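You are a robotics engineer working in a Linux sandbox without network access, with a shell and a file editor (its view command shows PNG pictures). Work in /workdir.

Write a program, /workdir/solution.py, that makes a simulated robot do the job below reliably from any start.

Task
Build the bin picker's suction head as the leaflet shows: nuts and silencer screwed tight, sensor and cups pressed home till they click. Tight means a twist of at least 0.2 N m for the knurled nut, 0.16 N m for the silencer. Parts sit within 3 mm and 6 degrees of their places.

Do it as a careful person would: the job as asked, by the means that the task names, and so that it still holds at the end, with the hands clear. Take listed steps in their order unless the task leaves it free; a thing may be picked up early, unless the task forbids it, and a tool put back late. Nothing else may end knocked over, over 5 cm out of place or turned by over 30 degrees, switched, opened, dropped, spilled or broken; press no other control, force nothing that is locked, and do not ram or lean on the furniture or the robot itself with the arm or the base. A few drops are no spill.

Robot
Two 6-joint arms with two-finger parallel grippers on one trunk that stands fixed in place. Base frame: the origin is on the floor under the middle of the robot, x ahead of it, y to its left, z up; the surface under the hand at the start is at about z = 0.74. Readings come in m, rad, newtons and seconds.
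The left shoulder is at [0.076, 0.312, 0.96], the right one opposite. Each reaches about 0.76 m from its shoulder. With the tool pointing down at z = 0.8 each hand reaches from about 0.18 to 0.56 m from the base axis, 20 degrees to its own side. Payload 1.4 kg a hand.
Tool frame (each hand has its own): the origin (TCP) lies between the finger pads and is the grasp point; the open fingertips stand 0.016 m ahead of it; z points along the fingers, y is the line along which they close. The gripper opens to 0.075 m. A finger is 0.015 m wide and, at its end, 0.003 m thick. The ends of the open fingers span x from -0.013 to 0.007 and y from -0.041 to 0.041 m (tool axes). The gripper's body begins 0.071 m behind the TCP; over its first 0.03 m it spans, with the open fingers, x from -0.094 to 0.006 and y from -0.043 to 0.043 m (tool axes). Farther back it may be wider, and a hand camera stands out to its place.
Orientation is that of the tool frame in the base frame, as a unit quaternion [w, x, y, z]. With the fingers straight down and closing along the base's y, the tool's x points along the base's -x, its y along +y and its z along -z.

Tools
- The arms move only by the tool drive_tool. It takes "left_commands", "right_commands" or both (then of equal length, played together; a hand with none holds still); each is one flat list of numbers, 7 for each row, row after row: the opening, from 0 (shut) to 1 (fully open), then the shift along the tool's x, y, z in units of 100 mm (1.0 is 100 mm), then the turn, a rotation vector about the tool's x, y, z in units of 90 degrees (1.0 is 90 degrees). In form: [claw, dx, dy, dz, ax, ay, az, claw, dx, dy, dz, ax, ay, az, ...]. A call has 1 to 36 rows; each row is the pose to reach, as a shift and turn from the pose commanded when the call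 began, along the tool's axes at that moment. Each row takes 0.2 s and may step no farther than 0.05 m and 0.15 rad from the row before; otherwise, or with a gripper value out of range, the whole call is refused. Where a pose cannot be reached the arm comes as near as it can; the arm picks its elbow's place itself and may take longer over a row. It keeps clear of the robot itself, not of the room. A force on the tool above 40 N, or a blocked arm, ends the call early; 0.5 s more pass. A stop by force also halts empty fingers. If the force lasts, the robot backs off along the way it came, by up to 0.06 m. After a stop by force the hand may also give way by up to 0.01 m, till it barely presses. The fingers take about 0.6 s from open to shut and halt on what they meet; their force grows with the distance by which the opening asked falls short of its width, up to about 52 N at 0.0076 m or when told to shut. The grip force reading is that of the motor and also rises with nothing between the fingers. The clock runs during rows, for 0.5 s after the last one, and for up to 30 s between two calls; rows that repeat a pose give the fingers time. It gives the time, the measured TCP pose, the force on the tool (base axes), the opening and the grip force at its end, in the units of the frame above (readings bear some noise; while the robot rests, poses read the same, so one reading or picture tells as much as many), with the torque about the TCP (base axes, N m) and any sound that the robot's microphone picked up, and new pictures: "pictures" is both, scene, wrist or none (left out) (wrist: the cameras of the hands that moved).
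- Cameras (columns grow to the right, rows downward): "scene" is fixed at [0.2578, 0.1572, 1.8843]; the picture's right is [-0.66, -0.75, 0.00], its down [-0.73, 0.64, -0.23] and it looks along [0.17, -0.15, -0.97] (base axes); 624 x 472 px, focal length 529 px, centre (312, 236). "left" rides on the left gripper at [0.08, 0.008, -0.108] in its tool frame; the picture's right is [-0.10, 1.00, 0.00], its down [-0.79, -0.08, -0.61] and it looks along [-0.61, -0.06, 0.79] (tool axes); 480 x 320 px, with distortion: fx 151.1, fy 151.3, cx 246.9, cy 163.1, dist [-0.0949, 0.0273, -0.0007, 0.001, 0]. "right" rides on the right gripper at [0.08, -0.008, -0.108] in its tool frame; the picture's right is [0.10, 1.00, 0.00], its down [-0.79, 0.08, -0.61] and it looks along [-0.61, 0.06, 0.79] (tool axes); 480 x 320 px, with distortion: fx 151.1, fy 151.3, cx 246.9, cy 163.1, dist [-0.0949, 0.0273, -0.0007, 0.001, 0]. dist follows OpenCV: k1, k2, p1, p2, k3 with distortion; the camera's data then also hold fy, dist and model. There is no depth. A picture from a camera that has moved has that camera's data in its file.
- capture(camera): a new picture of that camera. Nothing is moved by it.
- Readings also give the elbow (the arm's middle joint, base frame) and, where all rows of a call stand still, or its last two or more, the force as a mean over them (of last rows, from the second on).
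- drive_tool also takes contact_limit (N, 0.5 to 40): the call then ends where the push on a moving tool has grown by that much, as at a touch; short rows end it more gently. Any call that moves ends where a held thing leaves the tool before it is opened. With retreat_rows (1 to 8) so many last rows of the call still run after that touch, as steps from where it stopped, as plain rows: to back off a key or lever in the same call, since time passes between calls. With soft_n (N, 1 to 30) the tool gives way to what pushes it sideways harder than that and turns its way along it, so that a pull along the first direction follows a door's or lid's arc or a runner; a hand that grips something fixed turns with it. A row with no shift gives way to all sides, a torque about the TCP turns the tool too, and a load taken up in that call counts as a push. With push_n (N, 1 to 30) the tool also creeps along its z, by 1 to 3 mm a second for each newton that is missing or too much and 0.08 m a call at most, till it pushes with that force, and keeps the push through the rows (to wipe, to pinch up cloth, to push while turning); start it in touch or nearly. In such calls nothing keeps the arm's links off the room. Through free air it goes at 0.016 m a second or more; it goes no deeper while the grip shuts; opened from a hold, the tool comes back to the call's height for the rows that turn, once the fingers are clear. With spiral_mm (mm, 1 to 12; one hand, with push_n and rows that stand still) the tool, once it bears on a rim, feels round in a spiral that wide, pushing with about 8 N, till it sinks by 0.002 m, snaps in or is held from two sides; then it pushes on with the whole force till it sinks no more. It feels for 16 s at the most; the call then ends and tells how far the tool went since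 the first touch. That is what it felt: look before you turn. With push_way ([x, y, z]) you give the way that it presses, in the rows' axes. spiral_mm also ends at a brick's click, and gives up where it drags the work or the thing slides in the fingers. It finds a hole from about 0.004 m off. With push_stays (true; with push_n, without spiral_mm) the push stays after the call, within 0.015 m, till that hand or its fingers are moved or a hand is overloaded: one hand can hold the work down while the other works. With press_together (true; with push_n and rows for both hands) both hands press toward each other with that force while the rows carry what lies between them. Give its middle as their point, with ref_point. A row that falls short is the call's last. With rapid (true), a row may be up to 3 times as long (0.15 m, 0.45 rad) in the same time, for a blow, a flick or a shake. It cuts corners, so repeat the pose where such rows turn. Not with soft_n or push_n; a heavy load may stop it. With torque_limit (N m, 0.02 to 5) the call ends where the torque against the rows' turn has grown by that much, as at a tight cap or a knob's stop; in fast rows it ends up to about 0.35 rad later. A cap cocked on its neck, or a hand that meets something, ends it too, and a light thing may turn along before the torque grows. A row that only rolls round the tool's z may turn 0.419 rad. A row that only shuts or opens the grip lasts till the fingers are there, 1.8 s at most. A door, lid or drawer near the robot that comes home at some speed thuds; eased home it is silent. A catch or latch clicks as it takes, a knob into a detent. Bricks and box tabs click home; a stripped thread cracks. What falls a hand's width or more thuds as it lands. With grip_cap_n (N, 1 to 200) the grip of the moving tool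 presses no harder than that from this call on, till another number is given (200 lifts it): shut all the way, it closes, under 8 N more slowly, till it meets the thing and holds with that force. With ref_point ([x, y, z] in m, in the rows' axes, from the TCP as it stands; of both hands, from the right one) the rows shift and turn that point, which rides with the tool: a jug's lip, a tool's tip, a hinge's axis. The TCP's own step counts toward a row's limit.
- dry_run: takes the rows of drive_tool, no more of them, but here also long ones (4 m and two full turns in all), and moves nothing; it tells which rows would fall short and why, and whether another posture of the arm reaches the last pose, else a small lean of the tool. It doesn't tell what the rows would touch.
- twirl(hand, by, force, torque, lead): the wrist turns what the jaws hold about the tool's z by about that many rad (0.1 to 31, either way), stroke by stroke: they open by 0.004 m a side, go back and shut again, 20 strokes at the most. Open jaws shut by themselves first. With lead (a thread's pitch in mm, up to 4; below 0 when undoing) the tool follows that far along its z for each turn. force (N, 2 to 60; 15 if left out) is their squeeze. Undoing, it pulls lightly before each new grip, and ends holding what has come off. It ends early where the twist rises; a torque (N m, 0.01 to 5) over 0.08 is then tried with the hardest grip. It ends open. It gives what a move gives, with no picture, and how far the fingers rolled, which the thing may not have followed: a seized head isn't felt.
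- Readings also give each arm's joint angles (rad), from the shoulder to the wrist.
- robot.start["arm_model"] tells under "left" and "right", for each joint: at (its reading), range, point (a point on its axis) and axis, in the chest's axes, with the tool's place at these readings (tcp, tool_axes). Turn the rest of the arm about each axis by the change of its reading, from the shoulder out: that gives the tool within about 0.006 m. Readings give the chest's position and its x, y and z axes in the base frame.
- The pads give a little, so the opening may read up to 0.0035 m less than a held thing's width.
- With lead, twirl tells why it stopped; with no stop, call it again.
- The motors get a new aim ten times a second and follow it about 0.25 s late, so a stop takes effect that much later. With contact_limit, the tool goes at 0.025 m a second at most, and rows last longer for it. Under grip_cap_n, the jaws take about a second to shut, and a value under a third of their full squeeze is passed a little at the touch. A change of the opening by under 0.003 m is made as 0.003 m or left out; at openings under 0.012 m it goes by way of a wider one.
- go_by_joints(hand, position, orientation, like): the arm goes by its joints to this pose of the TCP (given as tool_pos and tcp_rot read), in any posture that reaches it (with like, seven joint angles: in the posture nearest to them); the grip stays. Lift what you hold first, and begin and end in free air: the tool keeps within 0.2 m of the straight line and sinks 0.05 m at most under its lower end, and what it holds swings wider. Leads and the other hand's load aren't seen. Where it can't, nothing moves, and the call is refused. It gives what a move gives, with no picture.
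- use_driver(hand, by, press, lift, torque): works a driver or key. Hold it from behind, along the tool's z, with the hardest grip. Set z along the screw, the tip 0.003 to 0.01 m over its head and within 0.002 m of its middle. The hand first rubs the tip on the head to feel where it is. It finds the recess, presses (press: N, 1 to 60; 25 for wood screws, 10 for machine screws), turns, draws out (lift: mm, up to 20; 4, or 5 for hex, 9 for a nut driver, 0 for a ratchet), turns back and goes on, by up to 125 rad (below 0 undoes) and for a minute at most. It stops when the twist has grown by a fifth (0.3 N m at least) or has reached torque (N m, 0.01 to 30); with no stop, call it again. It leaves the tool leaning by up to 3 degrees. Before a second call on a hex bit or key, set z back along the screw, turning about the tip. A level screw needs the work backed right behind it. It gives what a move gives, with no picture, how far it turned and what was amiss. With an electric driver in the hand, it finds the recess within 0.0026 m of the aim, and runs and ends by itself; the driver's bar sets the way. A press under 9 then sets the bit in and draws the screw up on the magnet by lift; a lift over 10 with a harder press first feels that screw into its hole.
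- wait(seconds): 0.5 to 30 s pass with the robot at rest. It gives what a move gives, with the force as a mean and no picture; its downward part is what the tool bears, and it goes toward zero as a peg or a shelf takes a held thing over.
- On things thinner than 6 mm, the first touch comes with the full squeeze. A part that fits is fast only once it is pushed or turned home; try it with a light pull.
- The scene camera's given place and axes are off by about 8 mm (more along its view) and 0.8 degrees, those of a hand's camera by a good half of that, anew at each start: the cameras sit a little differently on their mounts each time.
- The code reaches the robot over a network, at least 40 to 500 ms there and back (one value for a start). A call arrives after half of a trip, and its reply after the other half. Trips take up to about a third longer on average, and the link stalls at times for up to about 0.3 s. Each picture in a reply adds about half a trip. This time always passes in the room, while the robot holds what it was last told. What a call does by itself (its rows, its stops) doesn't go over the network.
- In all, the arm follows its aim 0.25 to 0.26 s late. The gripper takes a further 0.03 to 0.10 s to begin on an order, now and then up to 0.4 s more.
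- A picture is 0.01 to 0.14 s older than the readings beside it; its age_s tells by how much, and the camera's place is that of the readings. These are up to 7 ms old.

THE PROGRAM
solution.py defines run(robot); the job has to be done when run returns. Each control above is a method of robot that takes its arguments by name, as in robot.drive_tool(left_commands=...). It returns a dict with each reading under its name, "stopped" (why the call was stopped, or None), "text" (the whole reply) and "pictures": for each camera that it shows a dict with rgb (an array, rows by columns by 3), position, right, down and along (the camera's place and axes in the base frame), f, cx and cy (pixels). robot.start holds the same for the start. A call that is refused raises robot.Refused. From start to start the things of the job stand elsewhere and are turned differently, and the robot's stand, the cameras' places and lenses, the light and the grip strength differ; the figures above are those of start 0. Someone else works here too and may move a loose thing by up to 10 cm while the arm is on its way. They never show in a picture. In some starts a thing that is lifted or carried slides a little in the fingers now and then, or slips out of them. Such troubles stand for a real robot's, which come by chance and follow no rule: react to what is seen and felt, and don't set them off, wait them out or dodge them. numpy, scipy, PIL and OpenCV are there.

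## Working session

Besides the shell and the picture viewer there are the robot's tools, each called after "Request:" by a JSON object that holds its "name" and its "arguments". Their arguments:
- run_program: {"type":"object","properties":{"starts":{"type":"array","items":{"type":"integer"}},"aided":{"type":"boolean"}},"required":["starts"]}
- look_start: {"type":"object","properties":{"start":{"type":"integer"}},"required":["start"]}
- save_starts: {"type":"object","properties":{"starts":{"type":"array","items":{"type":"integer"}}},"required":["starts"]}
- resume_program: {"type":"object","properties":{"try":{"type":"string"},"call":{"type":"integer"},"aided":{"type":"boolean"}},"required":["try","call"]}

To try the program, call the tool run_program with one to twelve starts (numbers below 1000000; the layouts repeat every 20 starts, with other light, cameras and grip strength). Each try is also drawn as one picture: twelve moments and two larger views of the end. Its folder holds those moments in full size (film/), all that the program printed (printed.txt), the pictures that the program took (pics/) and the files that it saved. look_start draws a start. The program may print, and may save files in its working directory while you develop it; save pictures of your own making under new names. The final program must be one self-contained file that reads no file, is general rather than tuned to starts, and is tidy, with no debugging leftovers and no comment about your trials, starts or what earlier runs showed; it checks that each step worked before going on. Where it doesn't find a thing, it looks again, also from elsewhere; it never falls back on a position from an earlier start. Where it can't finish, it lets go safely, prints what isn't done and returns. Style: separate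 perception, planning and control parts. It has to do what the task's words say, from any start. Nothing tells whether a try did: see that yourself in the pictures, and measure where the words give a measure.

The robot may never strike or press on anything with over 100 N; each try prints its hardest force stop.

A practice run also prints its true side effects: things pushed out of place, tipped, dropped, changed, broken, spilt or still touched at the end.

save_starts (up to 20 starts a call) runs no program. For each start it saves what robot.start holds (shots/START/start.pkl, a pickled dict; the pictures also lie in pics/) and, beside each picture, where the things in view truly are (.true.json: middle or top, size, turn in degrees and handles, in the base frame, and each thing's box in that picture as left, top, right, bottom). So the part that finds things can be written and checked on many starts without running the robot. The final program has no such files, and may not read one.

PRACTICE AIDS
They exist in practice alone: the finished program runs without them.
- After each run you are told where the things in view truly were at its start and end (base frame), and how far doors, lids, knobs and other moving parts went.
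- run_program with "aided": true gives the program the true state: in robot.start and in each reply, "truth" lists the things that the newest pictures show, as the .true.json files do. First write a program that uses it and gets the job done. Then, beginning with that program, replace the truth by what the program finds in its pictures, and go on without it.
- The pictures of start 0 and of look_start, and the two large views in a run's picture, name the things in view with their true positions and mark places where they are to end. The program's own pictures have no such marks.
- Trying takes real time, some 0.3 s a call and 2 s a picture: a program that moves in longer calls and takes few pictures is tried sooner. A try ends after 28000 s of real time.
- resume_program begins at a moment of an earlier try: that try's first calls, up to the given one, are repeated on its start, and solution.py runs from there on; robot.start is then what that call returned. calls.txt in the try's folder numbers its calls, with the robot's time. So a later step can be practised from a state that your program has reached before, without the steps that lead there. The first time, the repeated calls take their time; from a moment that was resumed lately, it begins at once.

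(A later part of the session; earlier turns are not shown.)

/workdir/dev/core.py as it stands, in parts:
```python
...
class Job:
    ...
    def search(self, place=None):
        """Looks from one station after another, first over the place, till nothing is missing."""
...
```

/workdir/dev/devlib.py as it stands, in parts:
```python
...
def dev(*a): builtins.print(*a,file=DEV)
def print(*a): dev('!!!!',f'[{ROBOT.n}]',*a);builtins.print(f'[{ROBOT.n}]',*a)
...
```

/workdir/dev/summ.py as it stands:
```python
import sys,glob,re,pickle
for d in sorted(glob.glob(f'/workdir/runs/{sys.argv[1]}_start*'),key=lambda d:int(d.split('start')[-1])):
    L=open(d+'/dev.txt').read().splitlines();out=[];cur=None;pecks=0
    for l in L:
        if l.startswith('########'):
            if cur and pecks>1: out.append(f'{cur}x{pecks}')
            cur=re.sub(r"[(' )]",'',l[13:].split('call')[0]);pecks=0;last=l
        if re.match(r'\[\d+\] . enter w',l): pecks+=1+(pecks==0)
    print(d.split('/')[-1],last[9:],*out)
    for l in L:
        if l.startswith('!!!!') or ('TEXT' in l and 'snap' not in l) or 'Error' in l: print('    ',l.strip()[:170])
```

Request:
{"name": "run_program", "arguments": {"starts": [5,85,100,101,102,103,104,106,107,108], "aided": true}}

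```text
start 5: the program ran to its end; ended at 179 s after 47 calls; force stops 0; side effects: none; picture: runs/032_start5/film.png
truly, at the start (base frame, m): filter cartridge middle [0.476, -0.18, 0.757], turned -90.0 degrees; filter cartridge middle [0.476, -0.264, 0.757], turned -90.0 degrees; filter cartridge middle [0.476, -0.306, 0.757], turned -90.0 degrees; filter cartridge middle [0.476, -0.39, 0.757], turned -90.0 degrees; ejector nozzle middle [0.476, -0.222, 0.764], turned -90.0 degrees; gasket middle [0.581, -0.305, 0.756], turned -90.0 degrees; cup plate middle [0.581, 0.405, 0.769], turned -90.0 degrees; knurled nut middle [0.416, 0.11, 0.748], turned -90.0 degrees; knurled nut middle [0.608, 0.207, 0.748], turned -110.0 degrees; silencer middle [0.61, -0.136, 0.758], turned -76.0 degrees; proximity sensor middle [0.476, -0.348, 0.766], turned -90.0 degrees; large suction cup middle [0.476, 0.478, 0.763], turned -90.0 degrees; small suction cup middle [0.476, 0.416, 0.763], turned -90.0 degrees; small suction cup middle [0.476, 0.292, 0.763], turned -90.0 degrees; large suction cup middle [0.476, 0.354, 0.763], turned -90.0 degrees
truly, at the end (base frame, m): filter cartridge middle [0.476, -0.18, 0.757], turned -90.0 degrees; filter cartridge middle [0.476, -0.264, 0.757], turned -90.0 degrees; filter cartridge middle [0.476, -0.306, 0.757], turned -90.0 degrees; filter cartridge middle [0.476, -0.39, 0.757], turned -90.0 degrees; ejector nozzle middle [0.476, -0.222, 0.764], turned -90.0 degrees; gasket middle [0.581, -0.305, 0.756], turned -90.0 degrees; cup plate middle [0.581, 0.405, 0.769], turned -90.0 degrees; knurled nut middle [0.416, 0.11, 0.748], turned -90.0 degrees; knurled nut middle [0.67, 0.178, 0.748], turned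 -106.0 degrees; silencer middle [0.399, -0.003, 0.758], turned -20.0 degrees; proximity sensor middle [0.476, -0.348, 0.766], turned -90.0 degrees; large suction cup middle [0.476, 0.478, 0.763], turned -90.0 degrees; small suction cup middle [0.476, 0.416, 0.763], turned -90.0 degrees; small suction cup middle [0.476, 0.292, 0.763], turned -90.0 degrees; large suction cup middle [0.476, 0.354, 0.763], turned -90.0 degrees
[24] Trying again, as the nut is not between the jaws.
[30] Trying again, as the left arm was stopped: out of reach.
[34] Trying again, as the left arm was stopped: out of reach.
[38] Trying again, as the left arm was stopped: out of reach.
[42] Trying again, as the left arm was stopped: out of reach.
[46] Stopped, as the left arm was stopped: out of reach.
[47] Not done: nozzle at 160 mm along the manifold, filter at 60 mm along the manifold, filter at 20 mm along the manifold, filter at -20 mm along the manifold, filter at -60 mm along the manifold, gasket at 0 mm along the manifold, plate at 0 mm along the manifold, nut at 104 mm along the manifold, nut at -104 mm along the manifold, silencer at 160 mm along the manifold, sensor at -160 mm along the manifold, small cup at -20 mm along the manifold, small cup at 20 mm along the manifold, large cup at -60 mm along the manifold, large cup at 60 mm along the manifold

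start 85: the program ran to its end; ended at 1286 s after 429 calls; force stops 0; side effects: none; picture: runs/032_start85/film.png
truly, at the start (base frame, m): filter cartridge middle [0.476, -0.18, 0.757], turned -90.0 degrees; filter cartridge middle [0.476, -0.264, 0.757], turned -90.0 degrees; filter cartridge middle [0.476, -0.306, 0.757], turned -90.0 degrees; filter cartridge middle [0.476, -0.39, 0.757], turned -90.0 degrees; ejector nozzle middle [0.476, -0.222, 0.764], turned -90.0 degrees; gasket middle [0.581, -0.305, 0.756], turned -90.0 degrees; cup plate middle [0.581, 0.405, 0.769], turned -90.0 degrees; knurled nut middle [0.416, 0.11, 0.748], turned -90.0 degrees; knurled nut middle [0.608, 0.207, 0.748], turned -110.0 degrees; silencer middle [0.611, -0.136, 0.758], turned -76.0 degrees; proximity sensor middle [0.476, -0.348, 0.766], turned -90.0 degrees; large suction cup middle [0.476, 0.478, 0.763], turned -90.0 degrees; small suction cup middle [0.476, 0.416, 0.763], turned -90.0 degrees; small suction cup middle [0.476, 0.292, 0.763], turned -90.0 degrees; large suction cup middle [0.476, 0.354, 0.763], turned -90.0 degrees
truly, at the end (base frame, m): gasket middle [0.566, 0.05, 0.806], turned -90.0 degrees; cup plate middle [0.566, 0.051, 0.823], turned -90.0 degrees; knurled nut middle [0.566, -0.054, 0.832], turned -138.0 degrees; knurled nut middle [0.566, 0.154, 0.832], turned -179.0 degrees; silencer middle [0.566, 0.21, 0.822], turned 10.0 degrees; proximity sensor middle [0.566, -0.11, 0.81], turned -63.0 degrees; large suction cup middle [0.566, 0.111, 0.845], turned -154.0 degrees; small suction cup middle [0.566, 0.071, 0.845], turned -141.0 degrees; small suction cup middle [0.566, 0.031, 0.845], turned -117.0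 degrees; large suction cup middle [0.566, -0.009, 0.845], turned -149.0 degrees
[429] The suction head is built.

start 100: the program ran to its end; ended at 1385 s after 482 calls; force stops 0; side effects: none; picture: runs/032_start100/film.png
truly, at the start (base frame, m): filter cartridge middle [0.476, -0.18, 0.757], turned -90.0 degrees; filter cartridge middle [0.476, -0.264, 0.757], turned -90.0 degrees; filter cartridge middle [0.476, -0.306, 0.757], turned -90.0 degrees; filter cartridge middle [0.476, -0.39, 0.757], turned -90.0 degrees; ejector nozzle middle [0.476, -0.222, 0.764], turned -90.0 degrees; gasket middle [0.581, -0.305, 0.756], turned -90.0 degrees; cup plate middle [0.581, 0.405, 0.769], turned -90.0 degrees; knurled nut middle [0.474, 0.149, 0.748], turned -90.0 degrees; knurled nut middle [0.425, 0.202, 0.748], turned -63.0 degrees; silencer middle [0.431, -0.02, 0.758], turned -59.0 degrees; proximity sensor middle [0.476, -0.348, 0.766], turned -90.0 degrees; large suction cup middle [0.476, 0.478, 0.763], turned -90.0 degrees; small suction cup middle [0.476, 0.416, 0.763], turned -90.0 degrees; small suction cup middle [0.476, 0.292, 0.763], turned -90.0 degrees; large suction cup middle [0.476, 0.354, 0.763], turned -90.0 degrees
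truly, at the end (base frame, m): gasket middle [0.565, 0.049, 0.806], turned -90.0 degrees; cup plate middle [0.566, 0.049, 0.823], turned -90.0 degrees; knurled nut middle [0.566, -0.054, 0.832], turned -162.0 degrees; knurled nut middle [0.566, 0.154, 0.832], turned -87.0 degrees; silencer middle [0.566, 0.21, 0.822], turned -28.0 degrees; proximity sensor middle [0.566, -0.11, 0.81], turned -62.0 degrees; large suction cup middle [0.565, 0.109, 0.845], turned -154.0 degrees; small suction cup middle [0.566, 0.069, 0.845], turned -140.0 degrees; small suction cup middle [0.566, 0.029, 0.845], turned -117.0 degrees; large suction cup middle [0.566, -0.011, 0.845], turned -150.0 degrees
[177] Trying again, as the nut is not where it was.
[247] Trying again, as the nut does not go in.
[482] The suction head is built.

start 101: the program ran to its end; ended at 1165 s after 398 calls; force stops 0; side effects: none; picture: runs/032_start101/film.png
truly, at the start (base frame, m): filter cartridge middle [0.476, -0.18, 0.757], turned -90.0 degrees; filter cartridge middle [0.476, -0.264, 0.757], turned -90.0 degrees; filter cartridge middle [0.476, -0.306, 0.757], turned -90.0 degrees; filter cartridge middle [0.476, -0.39, 0.757], turned -90.0 degrees; ejector nozzle middle [0.476, -0.222, 0.764], turned -90.0 degrees; gasket middle [0.581, -0.305, 0.756], turned -90.0 degrees; cup plate middle [0.581, 0.405, 0.769], turned -90.0 degrees; knurled nut middle [0.405, 0.077, 0.748], turned -57.0 degrees; knurled nut middle [0.473, 0.224, 0.748], turned -53.0 degrees; silencer middle [0.372, -0.047, 0.758], turned -90.0 degrees; proximity sensor middle [0.476, -0.348, 0.766], turned -90.0 degrees; large suction cup middle [0.476, 0.478, 0.763], turned -90.0 degrees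; small suction cup middle [0.476, 0.416, 0.763], turned -90.0 degrees; small suction cup middle [0.476, 0.292, 0.763], turned -90.0 degrees; large suction cup middle [0.476, 0.354, 0.763], turned -90.0 degrees
truly, at the end (base frame, m): gasket middle [0.566, 0.05, 0.806], turned -90.0 degrees; cup plate middle [0.566, 0.049, 0.823], turned -90.0 degrees; knurled nut middle [0.566, -0.054, 0.832], turned -111.0 degrees; knurled nut middle [0.566, 0.154, 0.832], turned -96.0 degrees; silencer middle [0.566, 0.21, 0.822], turned -52.0 degrees; proximity sensor middle [0.566, -0.11, 0.81], turned -62.0 degrees; large suction cup middle [0.566, 0.109, 0.845], turned -153.0 degrees; small suction cup middle [0.566, 0.069, 0.845], turned -141.0 degrees; small suction cup middle [0.566, 0.029, 0.845], turned -117.0 degrees; large suction cup middle [0.566, -0.011, 0.845], turned -148.0 degrees
[74] Trying again, as the nut is not where it was.
[398] The suction head is built.

start 102: the program ran to its end; ended at 1236 s after 392 calls; force stops 0; side effects: none; picture: runs/032_start102/film.png
truly, at the start (base frame, m): filter cartridge middle [0.476, -0.18, 0.757], turned -90.0 degrees; filter cartridge middle [0.476, -0.264, 0.757], turned -90.0 degrees; filter cartridge middle [0.476, -0.306, 0.757], turned -90.0 degrees; filter cartridge middle [0.476, -0.39, 0.757], turned -90.0 degrees; ejector nozzle middle [0.476, -0.222, 0.764], turned -90.0 degrees; gasket middle [0.581, -0.305, 0.756], turned -90.0 degrees; cup plate middle [0.581, 0.405, 0.769], turned -90.0 degrees; knurled nut middle [0.438, 0.041, 0.748], turned -125.0 degrees; knurled nut middle [0.501, 0.127, 0.748], turned -125.0 degrees; silencer middle [0.492, -0.056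, 0.758], turned -105.0 degrees; proximity sensor middle [0.476, -0.348, 0.766], turned -90.0 degrees; large suction cup middle [0.476, 0.478, 0.763], turned -90.0 degrees; small suction cup middle [0.476, 0.416, 0.763], turned -90.0 degrees; small suction cup middle [0.476, 0.292, 0.763], turned -90.0 degrees; large suction cup middle [0.476, 0.354, 0.763], turned -90.0 degrees
truly, at the end (base frame, m): gasket middle [0.566, 0.05, 0.806], turned -90.0 degrees; cup plate middle [0.566, 0.05, 0.823], turned -90.0 degrees; knurled nut middle [0.566, -0.054, 0.832], turned -166.0 degrees; knurled nut middle [0.566, 0.154, 0.832], turned -154.0 degrees; silencer middle [0.566, 0.21, 0.822], turned -76.0 degrees; proximity sensor middle [0.566, -0.11, 0.81], turned -63.0 degrees; large suction cup middle [0.566, 0.11, 0.845], turned -154.0 degrees; small suction cup middle [0.566, 0.07, 0.845], turned -140.0 degrees; small suction cup middle [0.566, 0.03, 0.845], turned -116.0 degrees; large suction cup middle [0.565, -0.01, 0.845], turned -149.0 degrees
[392] The suction head is built.

start 103: the program ran to its end; ended at 1256 s after 377 calls; force stops 0; side effects: none; picture: runs/032_start103/film.png
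truly, at the start (base frame, m): filter cartridge middle [0.476, -0.18, 0.757], turned -90.0 degrees; filter cartridge middle [0.476, -0.264, 0.757], turned -90.0 degrees; filter cartridge middle [0.476, -0.306, 0.757], turned -90.0 degrees; filter cartridge middle [0.476, -0.39, 0.757], turned -90.0 degrees; ejector nozzle middle [0.476, -0.222, 0.764], turned -90.0 degrees; gasket middle [0.581, -0.305, 0.756], turned -90.0 degrees; cup plate middle [0.581, 0.405, 0.769], turned -90.0 degrees; knurled nut middle [0.497, 0.025, 0.748], turned -95.0 degrees; knurled nut middle [0.429, 0.217, 0.748], turned -124.0 degrees; silencer middle [0.499, -0.111, 0.758], turned -87.0 degrees; proximity sensor middle [0.476, -0.348, 0.766], turned -90.0 degrees; large suction cup middle [0.476, 0.478, 0.763], turned -90.0 degrees; small suction cup middle [0.476, 0.416, 0.763], turned -90.0 degrees; small suction cup middle [0.476, 0.292, 0.763], turned -90.0 degrees; large suction cup middle [0.476, 0.354, 0.763], turned -90.0 degrees
truly, at the end (base frame, m): gasket middle [0.566, 0.049, 0.806], turned -90.0 degrees; cup plate middle [0.565, 0.05, 0.823], turned -90.0 degrees; knurled nut middle [0.566, -0.054, 0.832], turned -111.0 degrees; knurled nut middle [0.566, 0.154, 0.832], turned -151.0 degrees; silencer middle [0.566, 0.21, 0.822], turned -53.0 degrees; proximity sensor middle [0.566, -0.11, 0.81], turned -62.0 degrees; large suction cup middle [0.565, 0.11, 0.845], turned -154.0 degrees; small suction cup middle [0.565, 0.07, 0.845], turned -141.0 degrees; small suction cup middle [0.565, 0.03, 0.845], turned -118.0 degrees; large suction cup middle [0.566, -0.01, 0.845], turned -148.0 degrees
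[377] The suction head is built.

start 104: the program ran to its end; ended at 1250 s after 381 calls; force stops 0; side effects: none; picture: runs/032_start104/film.png
truly, at the start (base frame, m): filter cartridge middle [0.476, -0.18, 0.757], turned -90.0 degrees; filter cartridge middle [0.476, -0.264, 0.757], turned -90.0 degrees; filter cartridge middle [0.476, -0.306, 0.757], turned -90.0 degrees; filter cartridge middle [0.476, -0.391, 0.757], turned -93.0 degrees; ejector nozzle middle [0.476, -0.222, 0.764], turned -90.0 degrees; gasket middle [0.581, -0.305, 0.756], turned -90.0 degrees; cup plate middle [0.581, 0.405, 0.769], turned -90.0 degrees; knurled nut middle [0.457, 0.079, 0.748], turned -65.0 degrees; knurled nut middle [0.43, 0.186, 0.748], turned -112.0 degrees; silencer middle [0.503, -0.053, 0.758], turned -94.0 degrees; proximity sensor middle [0.476, -0.348, 0.766], turned -90.0 degrees; large suction cup middle [0.476, 0.478, 0.763], turned -90.0 degrees; small suction cup middle [0.476, 0.416, 0.763], turned -90.0 degrees; small suction cup middle [0.476, 0.292, 0.763], turned -90.0 degrees; large suction cup middle [0.476, 0.354, 0.763], turned -90.0 degrees
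truly, at the end (base frame, m): gasket middle [0.565, 0.05, 0.806], turned -90.0 degrees; cup plate middle [0.566, 0.05, 0.823], turned -90.0 degrees; knurled nut middle [0.566, -0.054, 0.832], turned -110.0 degrees; knurled nut middle [0.566, 0.154, 0.832], turned -135.0 degrees; silencer middle [0.566, 0.21, 0.822], turned -76.0 degrees; proximity sensor middle [0.566, -0.11, 0.81], turned -63.0 degrees; large suction cup middle [0.566, 0.11, 0.845], turned -155.0 degrees; small suction cup middle [0.566, 0.07, 0.845], turned -141.0 degrees; small suction cup middle [0.566, 0.03, 0.845], turned -117.0 degrees; large suction cup middle [0.566, -0.01, 0.845], turned -150.0 degrees
[381] The suction head is built.

start 106: the program ran to its end; ended at 1143 s after 360 calls; force stops 0; side effects: none; picture: runs/032_start106/film.png
truly, at the start (base frame, m): filter cartridge middle [0.476, -0.18, 0.757], turned -90.0 degrees; filter cartridge middle [0.475, -0.264, 0.757], turned -87.0 degrees; filter cartridge middle [0.476, -0.306, 0.757], turned -90.0 degrees; filter cartridge middle [0.476, -0.39, 0.757], turned -90.0 degrees; ejector nozzle middle [0.476, -0.222, 0.764], turned -90.0 degrees; gasket middle [0.581, -0.305, 0.756], turned -90.0 degrees; cup plate middle [0.581, 0.405, 0.769], turned -90.0 degrees; knurled nut middle [0.451, 0.041, 0.748], turned -56.0 degrees; knurled nut middle [0.5, 0.148, 0.748], turned -81.0 degrees; silencer middle [0.347, 0.009, 0.758], turned -109.0 degrees; proximity sensor middle [0.476, -0.348, 0.766], turned -90.0 degrees; large suction cup middle [0.476, 0.478, 0.763], turned -90.0 degrees; small suction cup middle [0.476, 0.416, 0.763], turned -90.0 degrees; small suction cup middle [0.476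, 0.292, 0.763], turned -90.0 degrees; large suction cup middle [0.476, 0.354, 0.763], turned -90.0 degrees
truly, at the end (base frame, m): gasket middle [0.566, 0.049, 0.806], turned -90.0 degrees; cup plate middle [0.565, 0.049, 0.823], turned -90.0 degrees; knurled nut middle [0.566, -0.054, 0.832], turned -94.0 degrees; knurled nut middle [0.566, 0.154, 0.832], turned -102.0 degrees; silencer middle [0.566, 0.21, 0.822], turned -73.0 degrees; proximity sensor middle [0.566, -0.11, 0.81], turned -63.0 degrees; large suction cup middle [0.565, 0.109, 0.845], turned -154.0 degrees; small suction cup middle [0.565, 0.069, 0.845], turned -141.0 degrees; small suction cup middle [0.565, 0.029, 0.845], turned -117.0 degrees; large suction cup middle [0.566, -0.011, 0.845], turned -150.0 degrees
[360] The suction head is built.

start 107: the program ran to its end; ended at 1284 s after 435 calls; force stops 0; side effects: none; picture: runs/032_start107/film.png
truly, at the start (base frame, m): filter cartridge middle [0.476, -0.18, 0.757], turned -90.0 degrees; filter cartridge middle [0.476, -0.264, 0.757], turned -90.0 degrees; filter cartridge middle [0.476, -0.306, 0.757], turned -90.0 degrees; filter cartridge middle [0.476, -0.39, 0.757], turned -90.0 degrees; ejector nozzle middle [0.476, -0.222, 0.764], turned -90.0 degrees; gasket middle [0.581, -0.305, 0.756], turned -90.0 degrees; cup plate middle [0.581, 0.405, 0.769], turned -90.0 degrees; knurled nut middle [0.461, 0.092, 0.748], turned -106.0 degrees; knurled nut middle [0.526, 0.186, 0.748], turned -82.0 degrees; silencer middle [0.428, -0.113, 0.758], turned -94.0 degrees; proximity sensor middle [0.476, -0.348, 0.766], turned -90.0 degrees; large suction cup middle [0.476, 0.478, 0.763], turned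 -90.0 degrees; small suction cup middle [0.476, 0.416, 0.763], turned -90.0 degrees; small suction cup middle [0.476, 0.292, 0.763], turned -90.0 degrees; large suction cup middle [0.476, 0.354, 0.763], turned -90.0 degrees
truly, at the end (base frame, m): gasket middle [0.566, 0.05, 0.806], turned -90.0 degrees; cup plate middle [0.566, 0.051, 0.823], turned -90.0 degrees; knurled nut middle [0.566, -0.054, 0.832], turned -153.0 degrees; knurled nut middle [0.566, 0.154, 0.832], turned -121.0 degrees; silencer middle [0.566, 0.21, 0.822], turned -56.0 degrees; proximity sensor middle [0.566, -0.11, 0.81], turned -63.0 degrees; large suction cup middle [0.566, 0.111, 0.845], turned -154.0 degrees; small suction cup middle [0.566, 0.071, 0.845], turned -141.0 degrees; small suction cup middle [0.566, 0.031, 0.845], turned -117.0 degrees; large suction cup middle [0.565, -0.009, 0.845], turned -149.0 degrees
[435] The suction head is built.

start 108: the program ran to its end; ended at 1205 s after 384 calls; force stops 0; side effects: none; picture: runs/032_start108/film.png
truly, at the start (base frame, m): filter cartridge middle [0.476, -0.18, 0.757], turned -90.0 degrees; filter cartridge middle [0.476, -0.264, 0.757], turned -90.0 degrees; filter cartridge middle [0.476, -0.306, 0.757], turned -90.0 degrees; filter cartridge middle [0.476, -0.39, 0.757], turned -90.0 degrees; ejector nozzle middle [0.476, -0.222, 0.764], turned -90.0 degrees; gasket middle [0.585, -0.306, 0.756], turned -90.0 degrees; cup plate middle [0.581, 0.405, 0.769], turned -90.0 degrees; knurled nut middle [0.395, 0.089, 0.748], turned -62.0 degrees; knurled nut middle [0.477, 0.095, 0.748], turned -121.0 degrees; silencer middle [0.419, -0.017, 0.758], turned -109.0 degrees; proximity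 sensor middle [0.476, -0.348, 0.766], turned -90.0 degrees; large suction cup middle [0.476, 0.478, 0.763], turned -90.0 degrees; small suction cup middle [0.476, 0.416, 0.763], turned -90.0 degrees; small suction cup middle [0.476, 0.292, 0.763], turned -90.0 degrees; large suction cup middle [0.476, 0.354, 0.763], turned -90.0 degrees
truly, at the end (base frame, m): gasket middle [0.565, 0.05, 0.806], turned -90.0 degrees; cup plate middle [0.566, 0.05, 0.823], turned -90.0 degrees; knurled nut middle [0.566, -0.054, 0.832], turned -111.0 degrees; knurled nut middle [0.566, 0.154, 0.832], turned -131.0 degrees; silencer middle [0.566, 0.21, 0.822], turned -78.0 degrees; proximity sensor middle [0.566, -0.11, 0.81], turned -62.0 degrees; large suction cup middle [0.566, 0.11, 0.845], turned -154.0 degrees; small suction cup middle [0.566, 0.07, 0.845], turned -140.0 degrees; small suction cup middle [0.566, 0.03, 0.845], turned -117.0 degrees; large suction cup middle [0.566, -0.01, 0.845], turned -148.0 degrees
[384] The suction head is built.
```

```bash
cd /workdir; python3 dev/summ.py 032; grep SURVEY runs/032_start101/dev.txt; grep -n -B8 -A12 '!!!! \[74\]' runs/032_start101/dev.txt | cut -c1-210
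```

```text
032_start5 end call 47 t=179 cpu=48 real=319
     !!!! [24] Trying again, as the nut is not between the jaws.
     TEXT ['left hand out of reach, approached as far as the arm can: row 8 (row 8: the arm is stretched; short by 0.016 m and 0.0 rad)']
     !!!! [30] Trying again, as the left arm was stopped: out of reach.
     TEXT ['left hand out of reach, approached as far as the arm can: row 7 (row 7: the arm is stretched; short by 0.007 m and 0.0 rad)']
     !!!! [34] Trying again, as the left arm was stopped: out of reach.
     TEXT ['left hand out of reach, approached as far as the arm can: row 7 (row 7: the arm is stretched; short by 0.005 m and 0.0 rad)']
     !!!! [38] Trying again, as the left arm was stopped: out of reach.
     TEXT ['left hand out of reach, approached as far as the arm can: row 7 (row 7: the arm is stretched; short by 0.005 m and 0.0 rad)']
     !!!! [42] Trying again, as the left arm was stopped: out of reach.
     TEXT ['left hand out of reach, approached as far as the arm can: row 8 (row 8: the arm is stretched; short by 0.02 m and 0.0 rad)']
     !!!! [46] Stopped, as the left arm was stopped: out of reach.
     !!!! [47] Not done: nozzle at 160 mm along the manifold, filter at 60 mm along the manifold, filter at 20 mm along the manifold, filter at -20 mm along the manifold, filt
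032_start85 end call 429 t=1286 cpu=78 real=1801 filter,60x3 silencer,160x7
     !!!! [429] The suction head is built.
032_start100 end call 482 t=1385 cpu=93 real=1956 gasket,0x4 nut,-104x17 smallcup,-20x5 smallcup,20x2 largecup,60x3
     !!!! [177] Trying again, as the nut is not where it was.
     !!!! [247] Trying again, as the nut does not go in.
     !!!! [482] The suction head is built.
032_start101 end call 398 t=1165 cpu=66 real=1636 smallcup,-20x3
     !!!! [74] Trying again, as the nut is not where it was.
     !!!! [398] The suction head is built.
032_start102 end call 392 t=1236 cpu=76 real=1672 nut,-104x2
     !!!! [392] The suction head is built.
032_start103 end call 377 t=1256 cpu=70 real=1677 nozzle,160x2
     !!!! [377] The suction head is built.
032_start104 end call 381 t=1250 cpu=63 real=1648
     !!!! [381] The suction head is built.
032_start106 end call 360 t=1143 cpu=64 real=1512
     !!!! [360] The suction head is built.
032_start107 end call 435 t=1284 cpu=66 real=1824 nut,104x4 silencer,160x9
     !!!! [435] The suction head is built.
032_start108 end call 384 t=1205 cpu=67 real=1697 filter,-60x3 nut,104x2 largecup,60x2
     !!!! [384] The suction head is built.
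SURVEY [568.3 44.6 740.0] -0.6 gasket[-0.8 -1.2] plate[-0.0 0.2] large cup[-0.8 0.3] large cup[-0.2 -1.2] small cup[-1.0 0.7] small cup[-0.0 0.1] sensor[0.0 -1.3] nozzle[-0.5 -1.1] filter[-0.5 -0.8] filter[-0.3 -0.9] filter[-0.4 -0.9] filter[-0.4 -1.1] silencer[-0.4 -0.2] nut[-0.3 0.3] nut[0.0 0.0]
109-      load q=0.72 moved=[-0.0 0.1 -0.1] [-0.0 0.2 -0.1] foot=[567.0 45.8 824.3] rv=[0.4 0.7 -0.7] e-t=[-0.7 -0.4 0.2]
110-[72] l settle q=0.88 sur=[-0.1 0.1 -0.1]  w=48.0 F=[3.9 -1.6 0.9] Mz=-0.18 off=[0.5 -0.3 0.8] [0.2 0.1 0.1] TRUE=[567  50 824] 1/-90 e-t=[-1.1 -0.7 -0.2]
111-      load q=0.72 moved=[0.1 0.0 0.0] [-0.0 0.0 -0.0] foot=[568.8 44.5 808.8] rv=[0.2 0.2 -0.6] e-t=[-1.0 -0.7 -0.2]
112-[73] l release q=0.82 sur=[0.9 0.8 0.7] plate:0.76 w=62.0 F=[1.3 -0.5 -0.7] Mz=0.01 off=[2.6 -0.7 3.3] [-0.4 -0.1 0.1] TRUE=[566  49 823] 0/-90 e-t=[-0.4 0.4 0.1]
113-######## fit ('nut', 104) call 73 t=230 cpu=35 real=431
114----- pick nut [477.8 220.1 740.0] l c=3.4 ln=24 h=-11>[23, -77]
115-[74] l move q=1.00 sur=[-0.4 0.1 -0.6] nut:0.00 w=41.2 F=[-0.1 0.1 0.9] Mz=0.04 off=[-1.4 -0.5 -3.4] [-0.1 0.6 0.3] TRUE=[439 185 748] 0/-66 e-t=[34.0 39.0 -0.4]
116-[74] l move q=1.00 sur=[0.0 0.0 -0.0] nut:0.00 w=41.2 F=[-0.1 0.1 0.9] Mz=0.04 off=[-1.4 -0.5 -3.4] [-0.2 0.6 0.3] TRUE=[439 185 748] 0/-66 e-t=[34.0 39.0 -0.4]
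117:!!!! [74] Trying again, as the nut is not where it was.
118-######## recover (array([477.8, 220.1, 740.0]),) call 74 t=235 cpu=36 real=438
119-[75] l move q=0.94 sur=[0.6 -0.2 0.1]  w=75.2 F=[-1.5 0.6 -0.5] Mz=0.02 off=[0.8 -0.2 -0.4] [-0.2 -0.1 0.3]
120-######## fit ('nut', 104) call 75 t=238 cpu=37 real=443
121----- pick nut [443.1 181.5 740.0] l c=3.3 ln=24 h=-17>[23, -77]
122-[76] l move q=0.97 sur=[-0.4 0.3 -0.9] nut:0.81 w=40.8 F=[2.8 -1.8 -0.6] Mz=-0.04 off=[-1.3 0.4 -0.9] [0.2 -0.0 0.2] TRUE=[439 185 748] 0/-66 e-t=[-0.8 -0.2 -0.6]
123-[77] l settle q=0.97 sur=[0.1 0.3 -0.4] nut:0.76 w=40.8 F=[-0.1 -0.7 0.9] Mz=-0.01 off=[0.6 -0.4 -0.8] [-0.2 0.1 0.1] TRUE=[439 185 748] 0/-66 e-t=[-0.9 -0.2 -0.6]
124-[78] l pick q=0.97 sur=[0.2 0.3 -0.2] nut:0.88 w=25.6 F=[1.3 -0.2 1.1] Mz=0.00 TRUE=[439 185 748] 0/-66 e-t=[-1.0 -0.1 -0.6]
125-[79] l move q=0.74 sur=[0.8 -0.1 1.5]  w=25.6 F=[-1.9 0.2 -0.9] Mz=-0.01 off=[2.4 -1.7 4.4] [-0.0 -0.1 0.4] TRUE=[568 153 866] 0/-75 e-t=[-0.1 -1.2 0.1]
126-      load q=0.65 moved=[0.0 0.1 -0.3] [-0.0 -0.0 -0.0] foot=[572.0 146.9 858.1] rv=[-0.0 -0.1 -9.0] e-t=[-0.0 -1.1 -0.3]
127-[80] l settle q=0.81 sur=[-0.4 0.1 0.1]  w=25.6 F=[0.6 0.2 0.1] Mz=0.03 off=[0.3 -0.3 0.8] [-0.0 -0.1 0.1] TRUE=[566 154 849] 0/-75 e-t=[-0.2 -0.8 -0.5]
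128-      load q=0.74 moved=[0.0 0.1 -0.0] [-0.0 -0.0 -0.0] foot=[569.9 148.4 840.8] rv=[-0.0 -0.1 -9.3] e-t=[-0.1 -0.7 -0.6]
129-[81] l enter q=0.79 sur=[0.6 0.5 1.1]  w=25.6 F=[-2.2 1.2 1.6] Mz=0.01 off=[0.1 -0.3 -0.6] [-0.1 0.1 0.1] TRUE=[566 154 839] 0/-75 e-t=[-0.5 -0.8 0.1]
```

```bash
cd /workdir; sed -n '/^\[17[6-9]\]/,/^\[200\]/p' runs/032_start100/dev.txt | cut -c1-230
```

```text
[176] l move w=36.0 F=[-0.2 -0.8 -0.8] Mz=0.03 off=[0.4 -2.4 -0.9] [-0.1 -0.6 0.5]
[177] r move q=0.85 sur=[0.0 2.6 -1.0] nut:0.00 w=40.7 F=[-2.1 -2.5 1.0] Mz=-0.04 off=[1.4 4.2 -0.3] [-0.3 -0.0 0.3] TRUE=[450 197 748] 0/-86 e-t=[23.6 -48.2 -0.4]
[177] r move q=0.85 sur=[0.0 -0.0 -0.0] nut:0.00 w=40.7 F=[-2.1 -2.5 1.0] Mz=-0.04 off=[1.4 4.1 -0.3] [-0.3 -0.0 0.3] TRUE=[450 197 748] 0/-86 e-t=[23.6 -48.2 -0.4]
!!!! [177] Trying again, as the nut is not where it was.
######## recover (array([476.3, 151.0, 740.0]),) call 177 t=546 cpu=53 real=866
[178] r move w=40.7 F=[-0.2 -0.4 0.1] Mz=0.03 off=[0.7 -2.3 -0.3] [-0.0 -0.0 -0.1]
[179] l move q=0.97 sur=[0.9 -1.4 1.1]  w=74.9 F=[-2.0 -0.1 0.0] Mz=0.05 off=[-0.4 -1.5 -1.5] [0.1 0.2 0.1]
######## fit ('nut', -104) call 179 t=556 cpu=53 real=874
---- pick nut [453.0 199.2 740.0] r c=4.8 ln=42 h=52>[76, -24]
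[180] l move w=74.9 F=[-1.0 0.2 -0.7] Mz=-0.01 off=[0.5 -0.2 1.0] [-0.1 -0.3 0.0]
[181] r move q=0.92 sur=[-0.6 0.2 -1.0] nut:0.85 w=40.7 F=[-4.1 -4.9 1.1] Mz=-0.07 off=[-0.3 2.6 1.1] [0.2 -1.3 -0.1] TRUE=[450 197 748] 0/-86 e-t=[-0.6 -0.7 -1.2]
[182] r settle q=1.00 sur=[1.5 -1.0 -1.3] nut:0.52 w=40.7 F=[-1.0 -2.5 0.3] Mz=0.02 off=[1.9 -0.5 -2.6] [0.1 0.1 -0.1] TRUE=[450 197 748] 0/-86 e-t=[-0.6 -0.7 -0.6]
[183] r settle q=0.97 sur=[0.8 -0.4 -0.2] nut:0.56 w=40.7 F=[1.3 1.3 -1.9] Mz=0.08 off=[0.5 -2.1 -2.6] [-0.4 0.7 -0.2] TRUE=[450 197 748] 0/-86 e-t=[-0.7 -0.6 -0.8]
[184] r settle q=0.94 sur=[-0.7 0.8 -0.4] nut:0.67 w=40.7 F=[4.5 4.7 -1.2] Mz=0.02 off=[-0.9 0.9 1.2] [-0.0 -0.2 -0.1] TRUE=[450 197 748] 0/-86 e-t=[-0.6 -0.6 -0.8]
[185] r pick q=0.83 sur=[0.5 -0.8 0.5] nut:0.44 w=25.6 F=[-0.2 -0.8 0.0] Mz=0.01 TRUE=[449 198 748] 0/-85 e-t=[0.3 -1.5 -0.6]
[186] r move q=0.87 sur=[-1.4 0.1 0.1]  w=25.6 F=[-4.4 -2.8 -1.4] Mz=-0.01 off=[-3.5 0.4 -0.6] [0.0 -0.5 0.1] TRUE=[564 -53 860] 0/-111 e-t=[-1.8 -1.1 1.1]
      load q=0.61 moved=[-0.0 -0.0 -0.4] [-0.0 0.0 -0.0] foot=[563.1 -52.7 853.1] rv=[0.1 -0.5 -25.7] e-t=[-1.8 -1.1 0.7]
[187] r settle q=0.89 sur=[-0.6 0.9 0.1]  w=25.6 F=[-2.7 -0.4 -0.9] Mz=-0.04 off=[-0.8 0.5 0.3] [-0.2 0.0 0.0] TRUE=[566 -53 847] 0/-111 e-t=[-1.4 -1.1 1.0]
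      load q=0.59 moved=[-0.0 -0.0 -0.0] [-0.0 0.0 0.0] foot=[565.5 -52.8 840.3] rv=[-0.2 0.0 -25.8] e-t=[-1.4 -1.1 1.0]
[188] r enter q=0.80 sur=[0.6 0.4 0.8]  w=25.6 F=[-5.4 -2.9 1.2] Mz=-0.01 off=[-1.1 -0.2 0.6] [-0.2 0.4 -0.0] TRUE=[566 -54 839] 0/-111 e-t=[-1.7 -0.8 1.2]
      load q=0.68 moved=[0.0 -0.0 0.2] [0.0 -0.0 0.0] foot=[565.2 -53.5 832.7] rv=[-0.3 0.4 -25.8] e-t=[-1.7 -0.8 1.4]
[189] r enter q=0.80 sur=[-0.1 0.1 -0.1]  w=25.6 F=[-0.1 0.4 3.8] Mz=-0.03 off=[-1.1 -0.3 1.3] [-0.2 0.4 0.0] TRUE=[566 -54 839] 0/-111 e-t=[-1.7 -0.8 1.4]
      load q=0.68 moved=[0.0 -0.0 0.0] [0.0 -0.0 -0.0] foot=[565.2 -53.5 832.8] rv=[-0.2 0.3 -25.8] e-t=[-1.7 -0.8 1.4]
[190] r enter w=25.6 F=[2.7 1.5 -1.8] Mz=-0.02 off=[1.6 0.6 2.7] [0.0 -0.1 0.1]
[191] r settle q=0.87 sur=[-0.0 -0.5 -0.6]  w=25.6 F=[0.1 0.6 0.1] Mz=0.00 off=[0.1 -0.1 -0.2] [0.0 -0.1 0.2] TRUE=[567 -54 847] 0/-111 e-t=[-1.3 -0.6 0.5]
      load q=0.64 moved=[0.0 -0.0 -0.2] [-0.0 0.0 0.0] foot=[566.6 -53.3 839.7] rv=[0.0 -0.1 -25.7] e-t=[-1.3 -0.6 0.3]
[192] r enter q=0.87 sur=[-0.1 0.0 0.5]  w=25.6 F=[-1.0 -0.4 2.1] Mz=-0.02 off=[-1.2 -0.3 0.7] [-0.1 0.2 0.0] TRUE=[566 -54 839] 0/-111 e-t=[-1.8 -0.8 1.4]
      load q=0.64 moved=[0.0 -0.0 0.3] [-0.0 0.0 -0.0] foot=[565.1 -53.5 833.0] rv=[-0.1 0.1 -25.8] e-t=[-1.8 -0.8 1.7]
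[193] r enter w=25.6 F=[-1.2 0.3 -2.1] Mz=0.04 off=[0.7 0.2 0.4] [-0.2 0.2 -0.0]
[194] r settle q=0.89 sur=[-0.5 0.4 -0.6]  w=25.6 F=[0.5 0.2 0.3] Mz=-0.01 off=[-1.0 -0.3 0.3] [-0.1 -0.3 0.1] TRUE=[567 -54 847] 0/-111 e-t=[-1.2 -0.2 1.0]
      load q=0.64 moved=[-0.0 0.0 -0.1] [-0.0 0.0 0.0] foot=[566.7 -52.9 840.2] rv=[-0.0 -0.3 -25.8] e-t=[-1.2 -0.2 0.9]
[195] r enter q=0.88 sur=[0.2 -0.1 0.6]  w=25.6 F=[-2.3 0.2 3.1] Mz=0.02 off=[1.0 0.6 3.3] [0.1 -0.3 0.0] TRUE=[569 -53 842] 0/-111 e-t=[-1.3 -0.2 1.0]
      load q=0.64 moved=[-0.0 0.0 0.0] [-0.0 0.0 -0.0] foot=[568.6 -51.9 835.4] rv=[0.1 -0.2 -25.8] e-t=[-1.3 -0.2 1.1]
[196] r enter w=25.6 F=[8.5 4.3 -1.8] Mz=0.00 off=[1.1 0.6 2.6] [-0.0 0.0 0.0]
[197] r settle q=0.91 sur=[-0.2 -0.0 -0.5]  w=25.6 F=[0.0 0.3 -0.1] Mz=0.00 off=[0.8 0.6 2.7] [0.2 -0.4 0.1] TRUE=[567 -54 849] 0/-111 e-t=[-1.8 -0.4 1.4]
      load q=0.64 moved=[-0.0 0.0 -0.0] [-0.0 0.0 -0.0] foot=[566.1 -53.0 842.7] rv=[0.3 -0.3 -25.7] e-t=[-1.8 -0.4 1.3]
[198] r enter q=0.81 sur=[0.2 0.2 0.5]  w=25.6 F=[-2.4 -1.5 2.8] Mz=-0.05 off=[-0.0 0.4 0.9] [-0.1 0.4 -0.2] TRUE=[566 -54 839] 0/-111 e-t=[-1.8 -0.7 1.5]
      load q=0.64 moved=[-0.0 0.0 0.1] [0.0 -0.0 -0.0] foot=[565.1 -53.4 833.0] rv=[-0.2 0.3 -26.0] e-t=[-1.8 -0.7 1.6]
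[199] r enter w=25.6 F=[-0.4 0.1 -1.9] Mz=0.03 off=[1.1 0.1 1.1] [-0.1 -0.1 -0.1]
[200] r settle q=0.89 sur=[-0.5 0.1 -0.5]  w=25.6 F=[0.6 -0.1 -0.7] Mz=-0.01 off=[-2.1 -0.3 -1.9] [-0.1 0.0 0.2] TRUE=[567 -53 845] 0/-110 e-t=[-1.3 -0.6 0.7]
```

```bash
cd /workdir; cat > dev/k1.py <<'E'
import re,glob,sys
kinds=sys.argv[1].split(',')
MOUTH={'nut':834,'silencer':811.6,'filter':804,'nozzle':811.6,'sensor':804,'small cup':838,'large cup':838,'gasket':834,'plate':834}
for d in sorted(sum((glob.glob(f'/workdir/runs/{r}_start*') for r in sys.argv[2:]),[])):
    L=open(d+'/dev.txt').read().splitlines();cur=None;out={}
    for i,l in enumerate(L):
        m=re.match(r"######## fit \('([a-z ]+)', (-?\d+)\) call (\d+)",l)
        if m: cur=m.groups()
        if re.match(r'\[\d+\] . enter q',l) and cur and cur[0] in kinds:
            f=re.search(r'foot=\[(\S+) (\S+) (\S+)\]',L[i+1]);e=re.search(r'e-t=\[(\S+) (\S+) (\S+)\]',L[i+1])
            if f and e:
                r=MOUTH[cur[0]]-float(f[3]);out.setdefault(cur,[]).append(f'{r:.1f}({r+float(e[3]):.0f})')
    print(d.split('/')[-1],' | '.join(f'{k[0][:3]} '+' '.join(v) for k,v in out.items()))
E
python3 dev/k1.py nut,silencer 024 032
```

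```text
024_start0 nut 2.4(3) | nut 2.1(3) | sil 1.2(1)
024_start1 nut 2.3(3) | nut 2.5(3) | sil 1.4(1)
024_start12 nut 1.8(3) | nut 2.7(3) | sil 0.6(1)
024_start13 nut 2.3(3) | nut 2.2(3) | sil 1.8(1)
024_start14 nut 2.5(3) | nut 1.9(3) | sil 1.5(1)
024_start16 nut 2.3(3) | nut 2.2(3) | sil 0.5(1)
024_start17 nut 2.2(3) | nut 2.5(3) | sil 1.5(1)
024_start6 nut 2.8(3) | nut 1.3(3) 1.4(3) 1.4(3) 1.5(3) 1.5(3) 1.7(3) | sil 1.5(1)
024_start8 nut 1.8(3) | nut -0.4(-0) -0.3(-0) -0.8(-0) 1.7(3) | sil 0.9(1)
024_start9 nut 2.8(3) | nut 2.1(3) | sil 1.2(1)
032_start100 nut 3.2(3) | nut 1.3(3) 1.2(3) 1.0(3) -1.4(-0) 1.0(3) -1.6(-0) 1.5(3) 1.1(3) -1.7(-0) -1.5(-0) 1.1(3) -1.4(-0) -1.4(-0) 1.0(3) -1.5(-0) -1.1(-0) 1.3(3) 1.2(3) -1.4(-0) | nut 2.5(3) | sil 1.7(1)
032_start101 nut 2.6(3) | nut 1.8(3) | sil 1.3(1)
032_start102 nut 1.6(3) | nut -0.6(-0) 2.0(3) | sil 1.6(1)
032_start103 nut 2.6(3) | nut 1.5(3) | sil 1.3(1)
032_start104 nut 2.1(3) | nut 1.7(3) | sil 1.5(1)
032_start106 nut 2.2(3) | nut 1.5(3) 1.6(3) | sil 1.7(1)
032_start107 nut 1.4(3) 1.3(3) -1.3(-0) -1.5(-0) 1.9(3) | nut 2.2(3) | sil 0.4(1) 0.5(1) -1.8(-1) -1.9(-1) 0.4(1) 0.3(1) 0.4(1) -1.5(-1) 0.6(1)
032_start108 nut -0.6(-0) 1.9(3) | nut 1.9(3) | sil 2.0(1)
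032_start5 
032_start85 nut 2.2(3) | nut 2.0(3) | sil -1.7(-1) 0.5(1) -1.5(-1) -1.7(-1) 0.4(1) 0.4(1) 0.6(1)
```

```bash
cd /workdir; python3 dev/k1.py "filter,nozzle,sensor,gasket,plate" 032 024 | cut -c4-260;  python3 dev/k1.py "small cup,large cup" 032 024| cut -c4-260
```

```text
_start0 noz 7.0(7) | fil 4.4(4) | fil 6.9(7) | fil 10.6(11) | fil 6.5(6) | gas 7.5(8) 15.9(16) | pla 8.9(9) 17.2(17) | sen 10.0(10)
_start1 noz 5.7(5) | fil 3.5(3) 8.2(8) | fil 8.5(8) | fil 8.3(8) | fil 7.1(7) | gas 7.7(8) 15.7(16) | pla 11.0(11) | sen 6.8(6)
_start12 noz 5.3(6) | fil 6.4(6) | fil 9.6(9) | fil 10.4(10) | fil 8.4(8) | gas 9.2(9) | pla 8.7(9) 12.9(13) | sen 8.0(7)
_start13 noz 3.7(4) 9.3(10) | fil 4.3(4) | fil 7.9(8) | fil 9.8(10) | fil 9.0(9) | gas 6.3(6) 16.6(16) | pla 7.4(8) 18.3(19) | sen 8.5(8)
_start14 noz 4.7(4) 8.2(8) | fil 6.4(6) | fil 6.8(6) | fil 7.2(7) | fil 7.9(7) | gas 8.0(8) 15.1(15) | pla 6.7(7) 17.0(17) | sen 9.6(10)
_start16 noz 9.2(11) | fil 10.3(10) | fil 10.5(10) | fil 10.6(10) | fil 8.2(8) | gas 11.1(11) | pla 10.1(10) | sen 11.3(12)
_start17 noz 8.6(8) | fil 4.6(5) | fil 8.3(8) | fil 8.6(9) | fil 5.7(5) | gas 8.4(9) 15.8(16) | pla 7.9(8) 15.8(16) | sen 8.6(8)
_start6 noz 4.8(5) 9.0(9) | fil 5.2(5) | fil 11.2(11) | fil 9.7(10) | fil 8.7(8) | gas 11.8(12) | pla 10.6(11) | sen 8.1(9)
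_start8 noz 1.4(2) 8.9(9) | fil 5.4(6) | fil 9.5(9) | fil 10.7(11) | fil 6.9(7) | gas 8.7(9) 13.9(14) | pla 7.8(8) 15.4(15) | sen 8.7(8)
_start9 noz 1.4(1) 10.8(11) | fil 1.1(1) 0.2(0) 6.8(7) | fil 7.6(8) | fil 9.5(9) | fil 7.8(7) | gas 6.1(6) 15.7(16) | pla 10.4(11) | sen 10.2(10)
_start100 noz 4.9(5) 8.1(8) | fil 3.0(3) 7.6(7) | fil 7.2(7) | fil 7.9(8) | fil 7.2(6) | gas 0.8(1) 0.4(1) 0.8(1) 4.6(5) 14.5(15) | pla 9.0(9) | sen 7.7(7)
_start101 noz 4.8(5) 8.8(9) | fil 6.9(7) | fil 8.1(8) | fil 10.6(11) | fil 6.7(6) | gas 5.2(5) 14.8(15) | pla 9.7(10) | sen 9.5(8)
_start102 noz 4.2(4) 8.3(8) | fil 4.9(4) | fil 10.7(11) | fil 9.5(10) | fil 8.0(8) | gas 7.0(7) 14.0(14) | pla 9.2(9) | sen 8.9(8)
_start103 noz 0.7(1) 3.3(4) 8.3(9) | fil 6.6(7) | fil 8.5(9) | fil 6.1(6) | fil 5.7(5) | gas 6.3(7) 16.6(17) | pla 9.9(10) | sen 10.5(10)
_start104 noz 3.0(3) 9.4(10) | fil 8.1(8) | fil 9.7(10) | fil 7.4(7) | fil 9.6(10) | gas 8.7(9) 12.8(13) | pla 8.1(8) 13.2(13) | sen 10.9(11)
_start106 noz 5.1(6) | fil 4.9(4) | fil 9.3(9) | fil 6.7(6) | fil 9.5(9) | gas 1.4(2) 17.5(18) | pla 7.8(8) 16.0(16) | sen 9.1(9)
_start107 noz 4.9(5) 11.6(12) | fil 7.3(7) | fil 10.3(11) | fil 12.9(13) | fil 6.6(6) | gas 7.3(7) 17.2(17) | pla 8.8(9) 14.8(15) | sen 9.7(8)
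_start108 noz 4.6(5) 8.4(9) | fil 3.4(3) 6.6(6) | fil 6.7(7) | fil 8.4(8) | fil 0.8(-0) 1.0(0) 6.8(6) | gas 9.3(10) | pla 8.4(9) 12.9(13) | sen 8.6(8)
_start5 
_start85 noz 4.3(4) 9.2(10) | fil 1.0(0) 0.9(-0) 1.8(1) 5.4(5) | fil 7.8(8) | fil 9.5(9) | fil 5.8(6) | gas 7.1(7) 14.4(14) | pla 9.0(9) 14.7(15) | sen 7.4(7)
_start0 sma 1.1(1) 7.8(8) | sma 8.3(8) | lar 8.4(9) | lar 8.7(9)
_start1 sma 1.0(0) 1.1(0) 1.1(0) 1.1(0) 9.5(9) | sma 8.1(8) | lar 8.3(8) | lar 9.2(8)
_start12 sma 8.6(9) | sma 5.4(6) | lar 7.0(7) | lar 8.3(9)
_start13 sma 7.8(7) | sma 7.8(7) | lar 7.7(8) | lar 8.5(8)
_start14 sma 7.4(6) | sma 1.5(1) 6.7(6) | lar 8.0(8) | lar 1.7(0) 1.7(0) 1.5(0) 1.7(0) 4.0(2) 7.9(6)
_start16 sma 6.0(6) | sma -0.7(-0) 1.0(2) -0.5(0) 8.1(9) | lar 8.9(9) | lar -0.4(0) -0.3(0) -0.2(-0) 7.6(8)
_start17 sma 1.4(-0) 1.4(-0) 1.4(-0) 1.4(-0) 1.4(-0) 1.5(0) 1.3(-0) 1.5(0) 1.6(0) 10.1(9) | sma 7.1(6) | lar 7.6(8) | lar 0.9(-0) 1.0(0) 8.5(7)
_start6 sma 0.5(0) 7.5(7) | sma 6.8(6) | lar -0.2(-0) 8.5(9) | lar 8.2(8)
_start8 sma 7.7(7) | sma 8.3(9) | lar 8.6(9) | lar 7.1(7)
_start9 sma 0.3(-0) 0.4(-0) 7.8(7) | sma 8.9(9) | lar 8.4(9) | lar 9.0(8)
_start100 sma 0.9(-0) 1.0(0) 1.1(0) 1.0(0) 7.3(7) | sma 0.6(0) 8.3(8) | lar 7.9(8) | lar 1.2(0) 0.9(-0) 1.0(0) 8.6(8)
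_start101 sma 1.1(0) 1.1(0) 7.5(6) | sma 8.5(9) | lar 7.6(7) | lar 6.1(5)
_start102 sma 6.8(6) | sma 9.4(8) | lar 8.8(8) | lar 5.9(5)
_start103 sma 7.8(7) | sma 9.3(9) | lar 7.7(7) | lar 9.2(8)
_start104 sma 8.2(7) | sma 8.0(7) | lar 8.5(9) | lar 8.1(7)
_start106 sma 6.0(6) | sma 5.4(5) | lar 7.8(8) | lar 7.6(7)
_start107 sma 8.6(9) | sma 8.9(9) | lar 8.5(9) | lar 5.3(5)
_start108 sma 8.0(7) | sma 6.1(6) | lar 7.4(7) | lar 1.4(-0) 1.7(0) 3.0(2) 6.5(5)
_start5 
_start85 sma 8.6(8) | sma 8.8(8) | lar 7.9(8) | lar 7.8(9)
```

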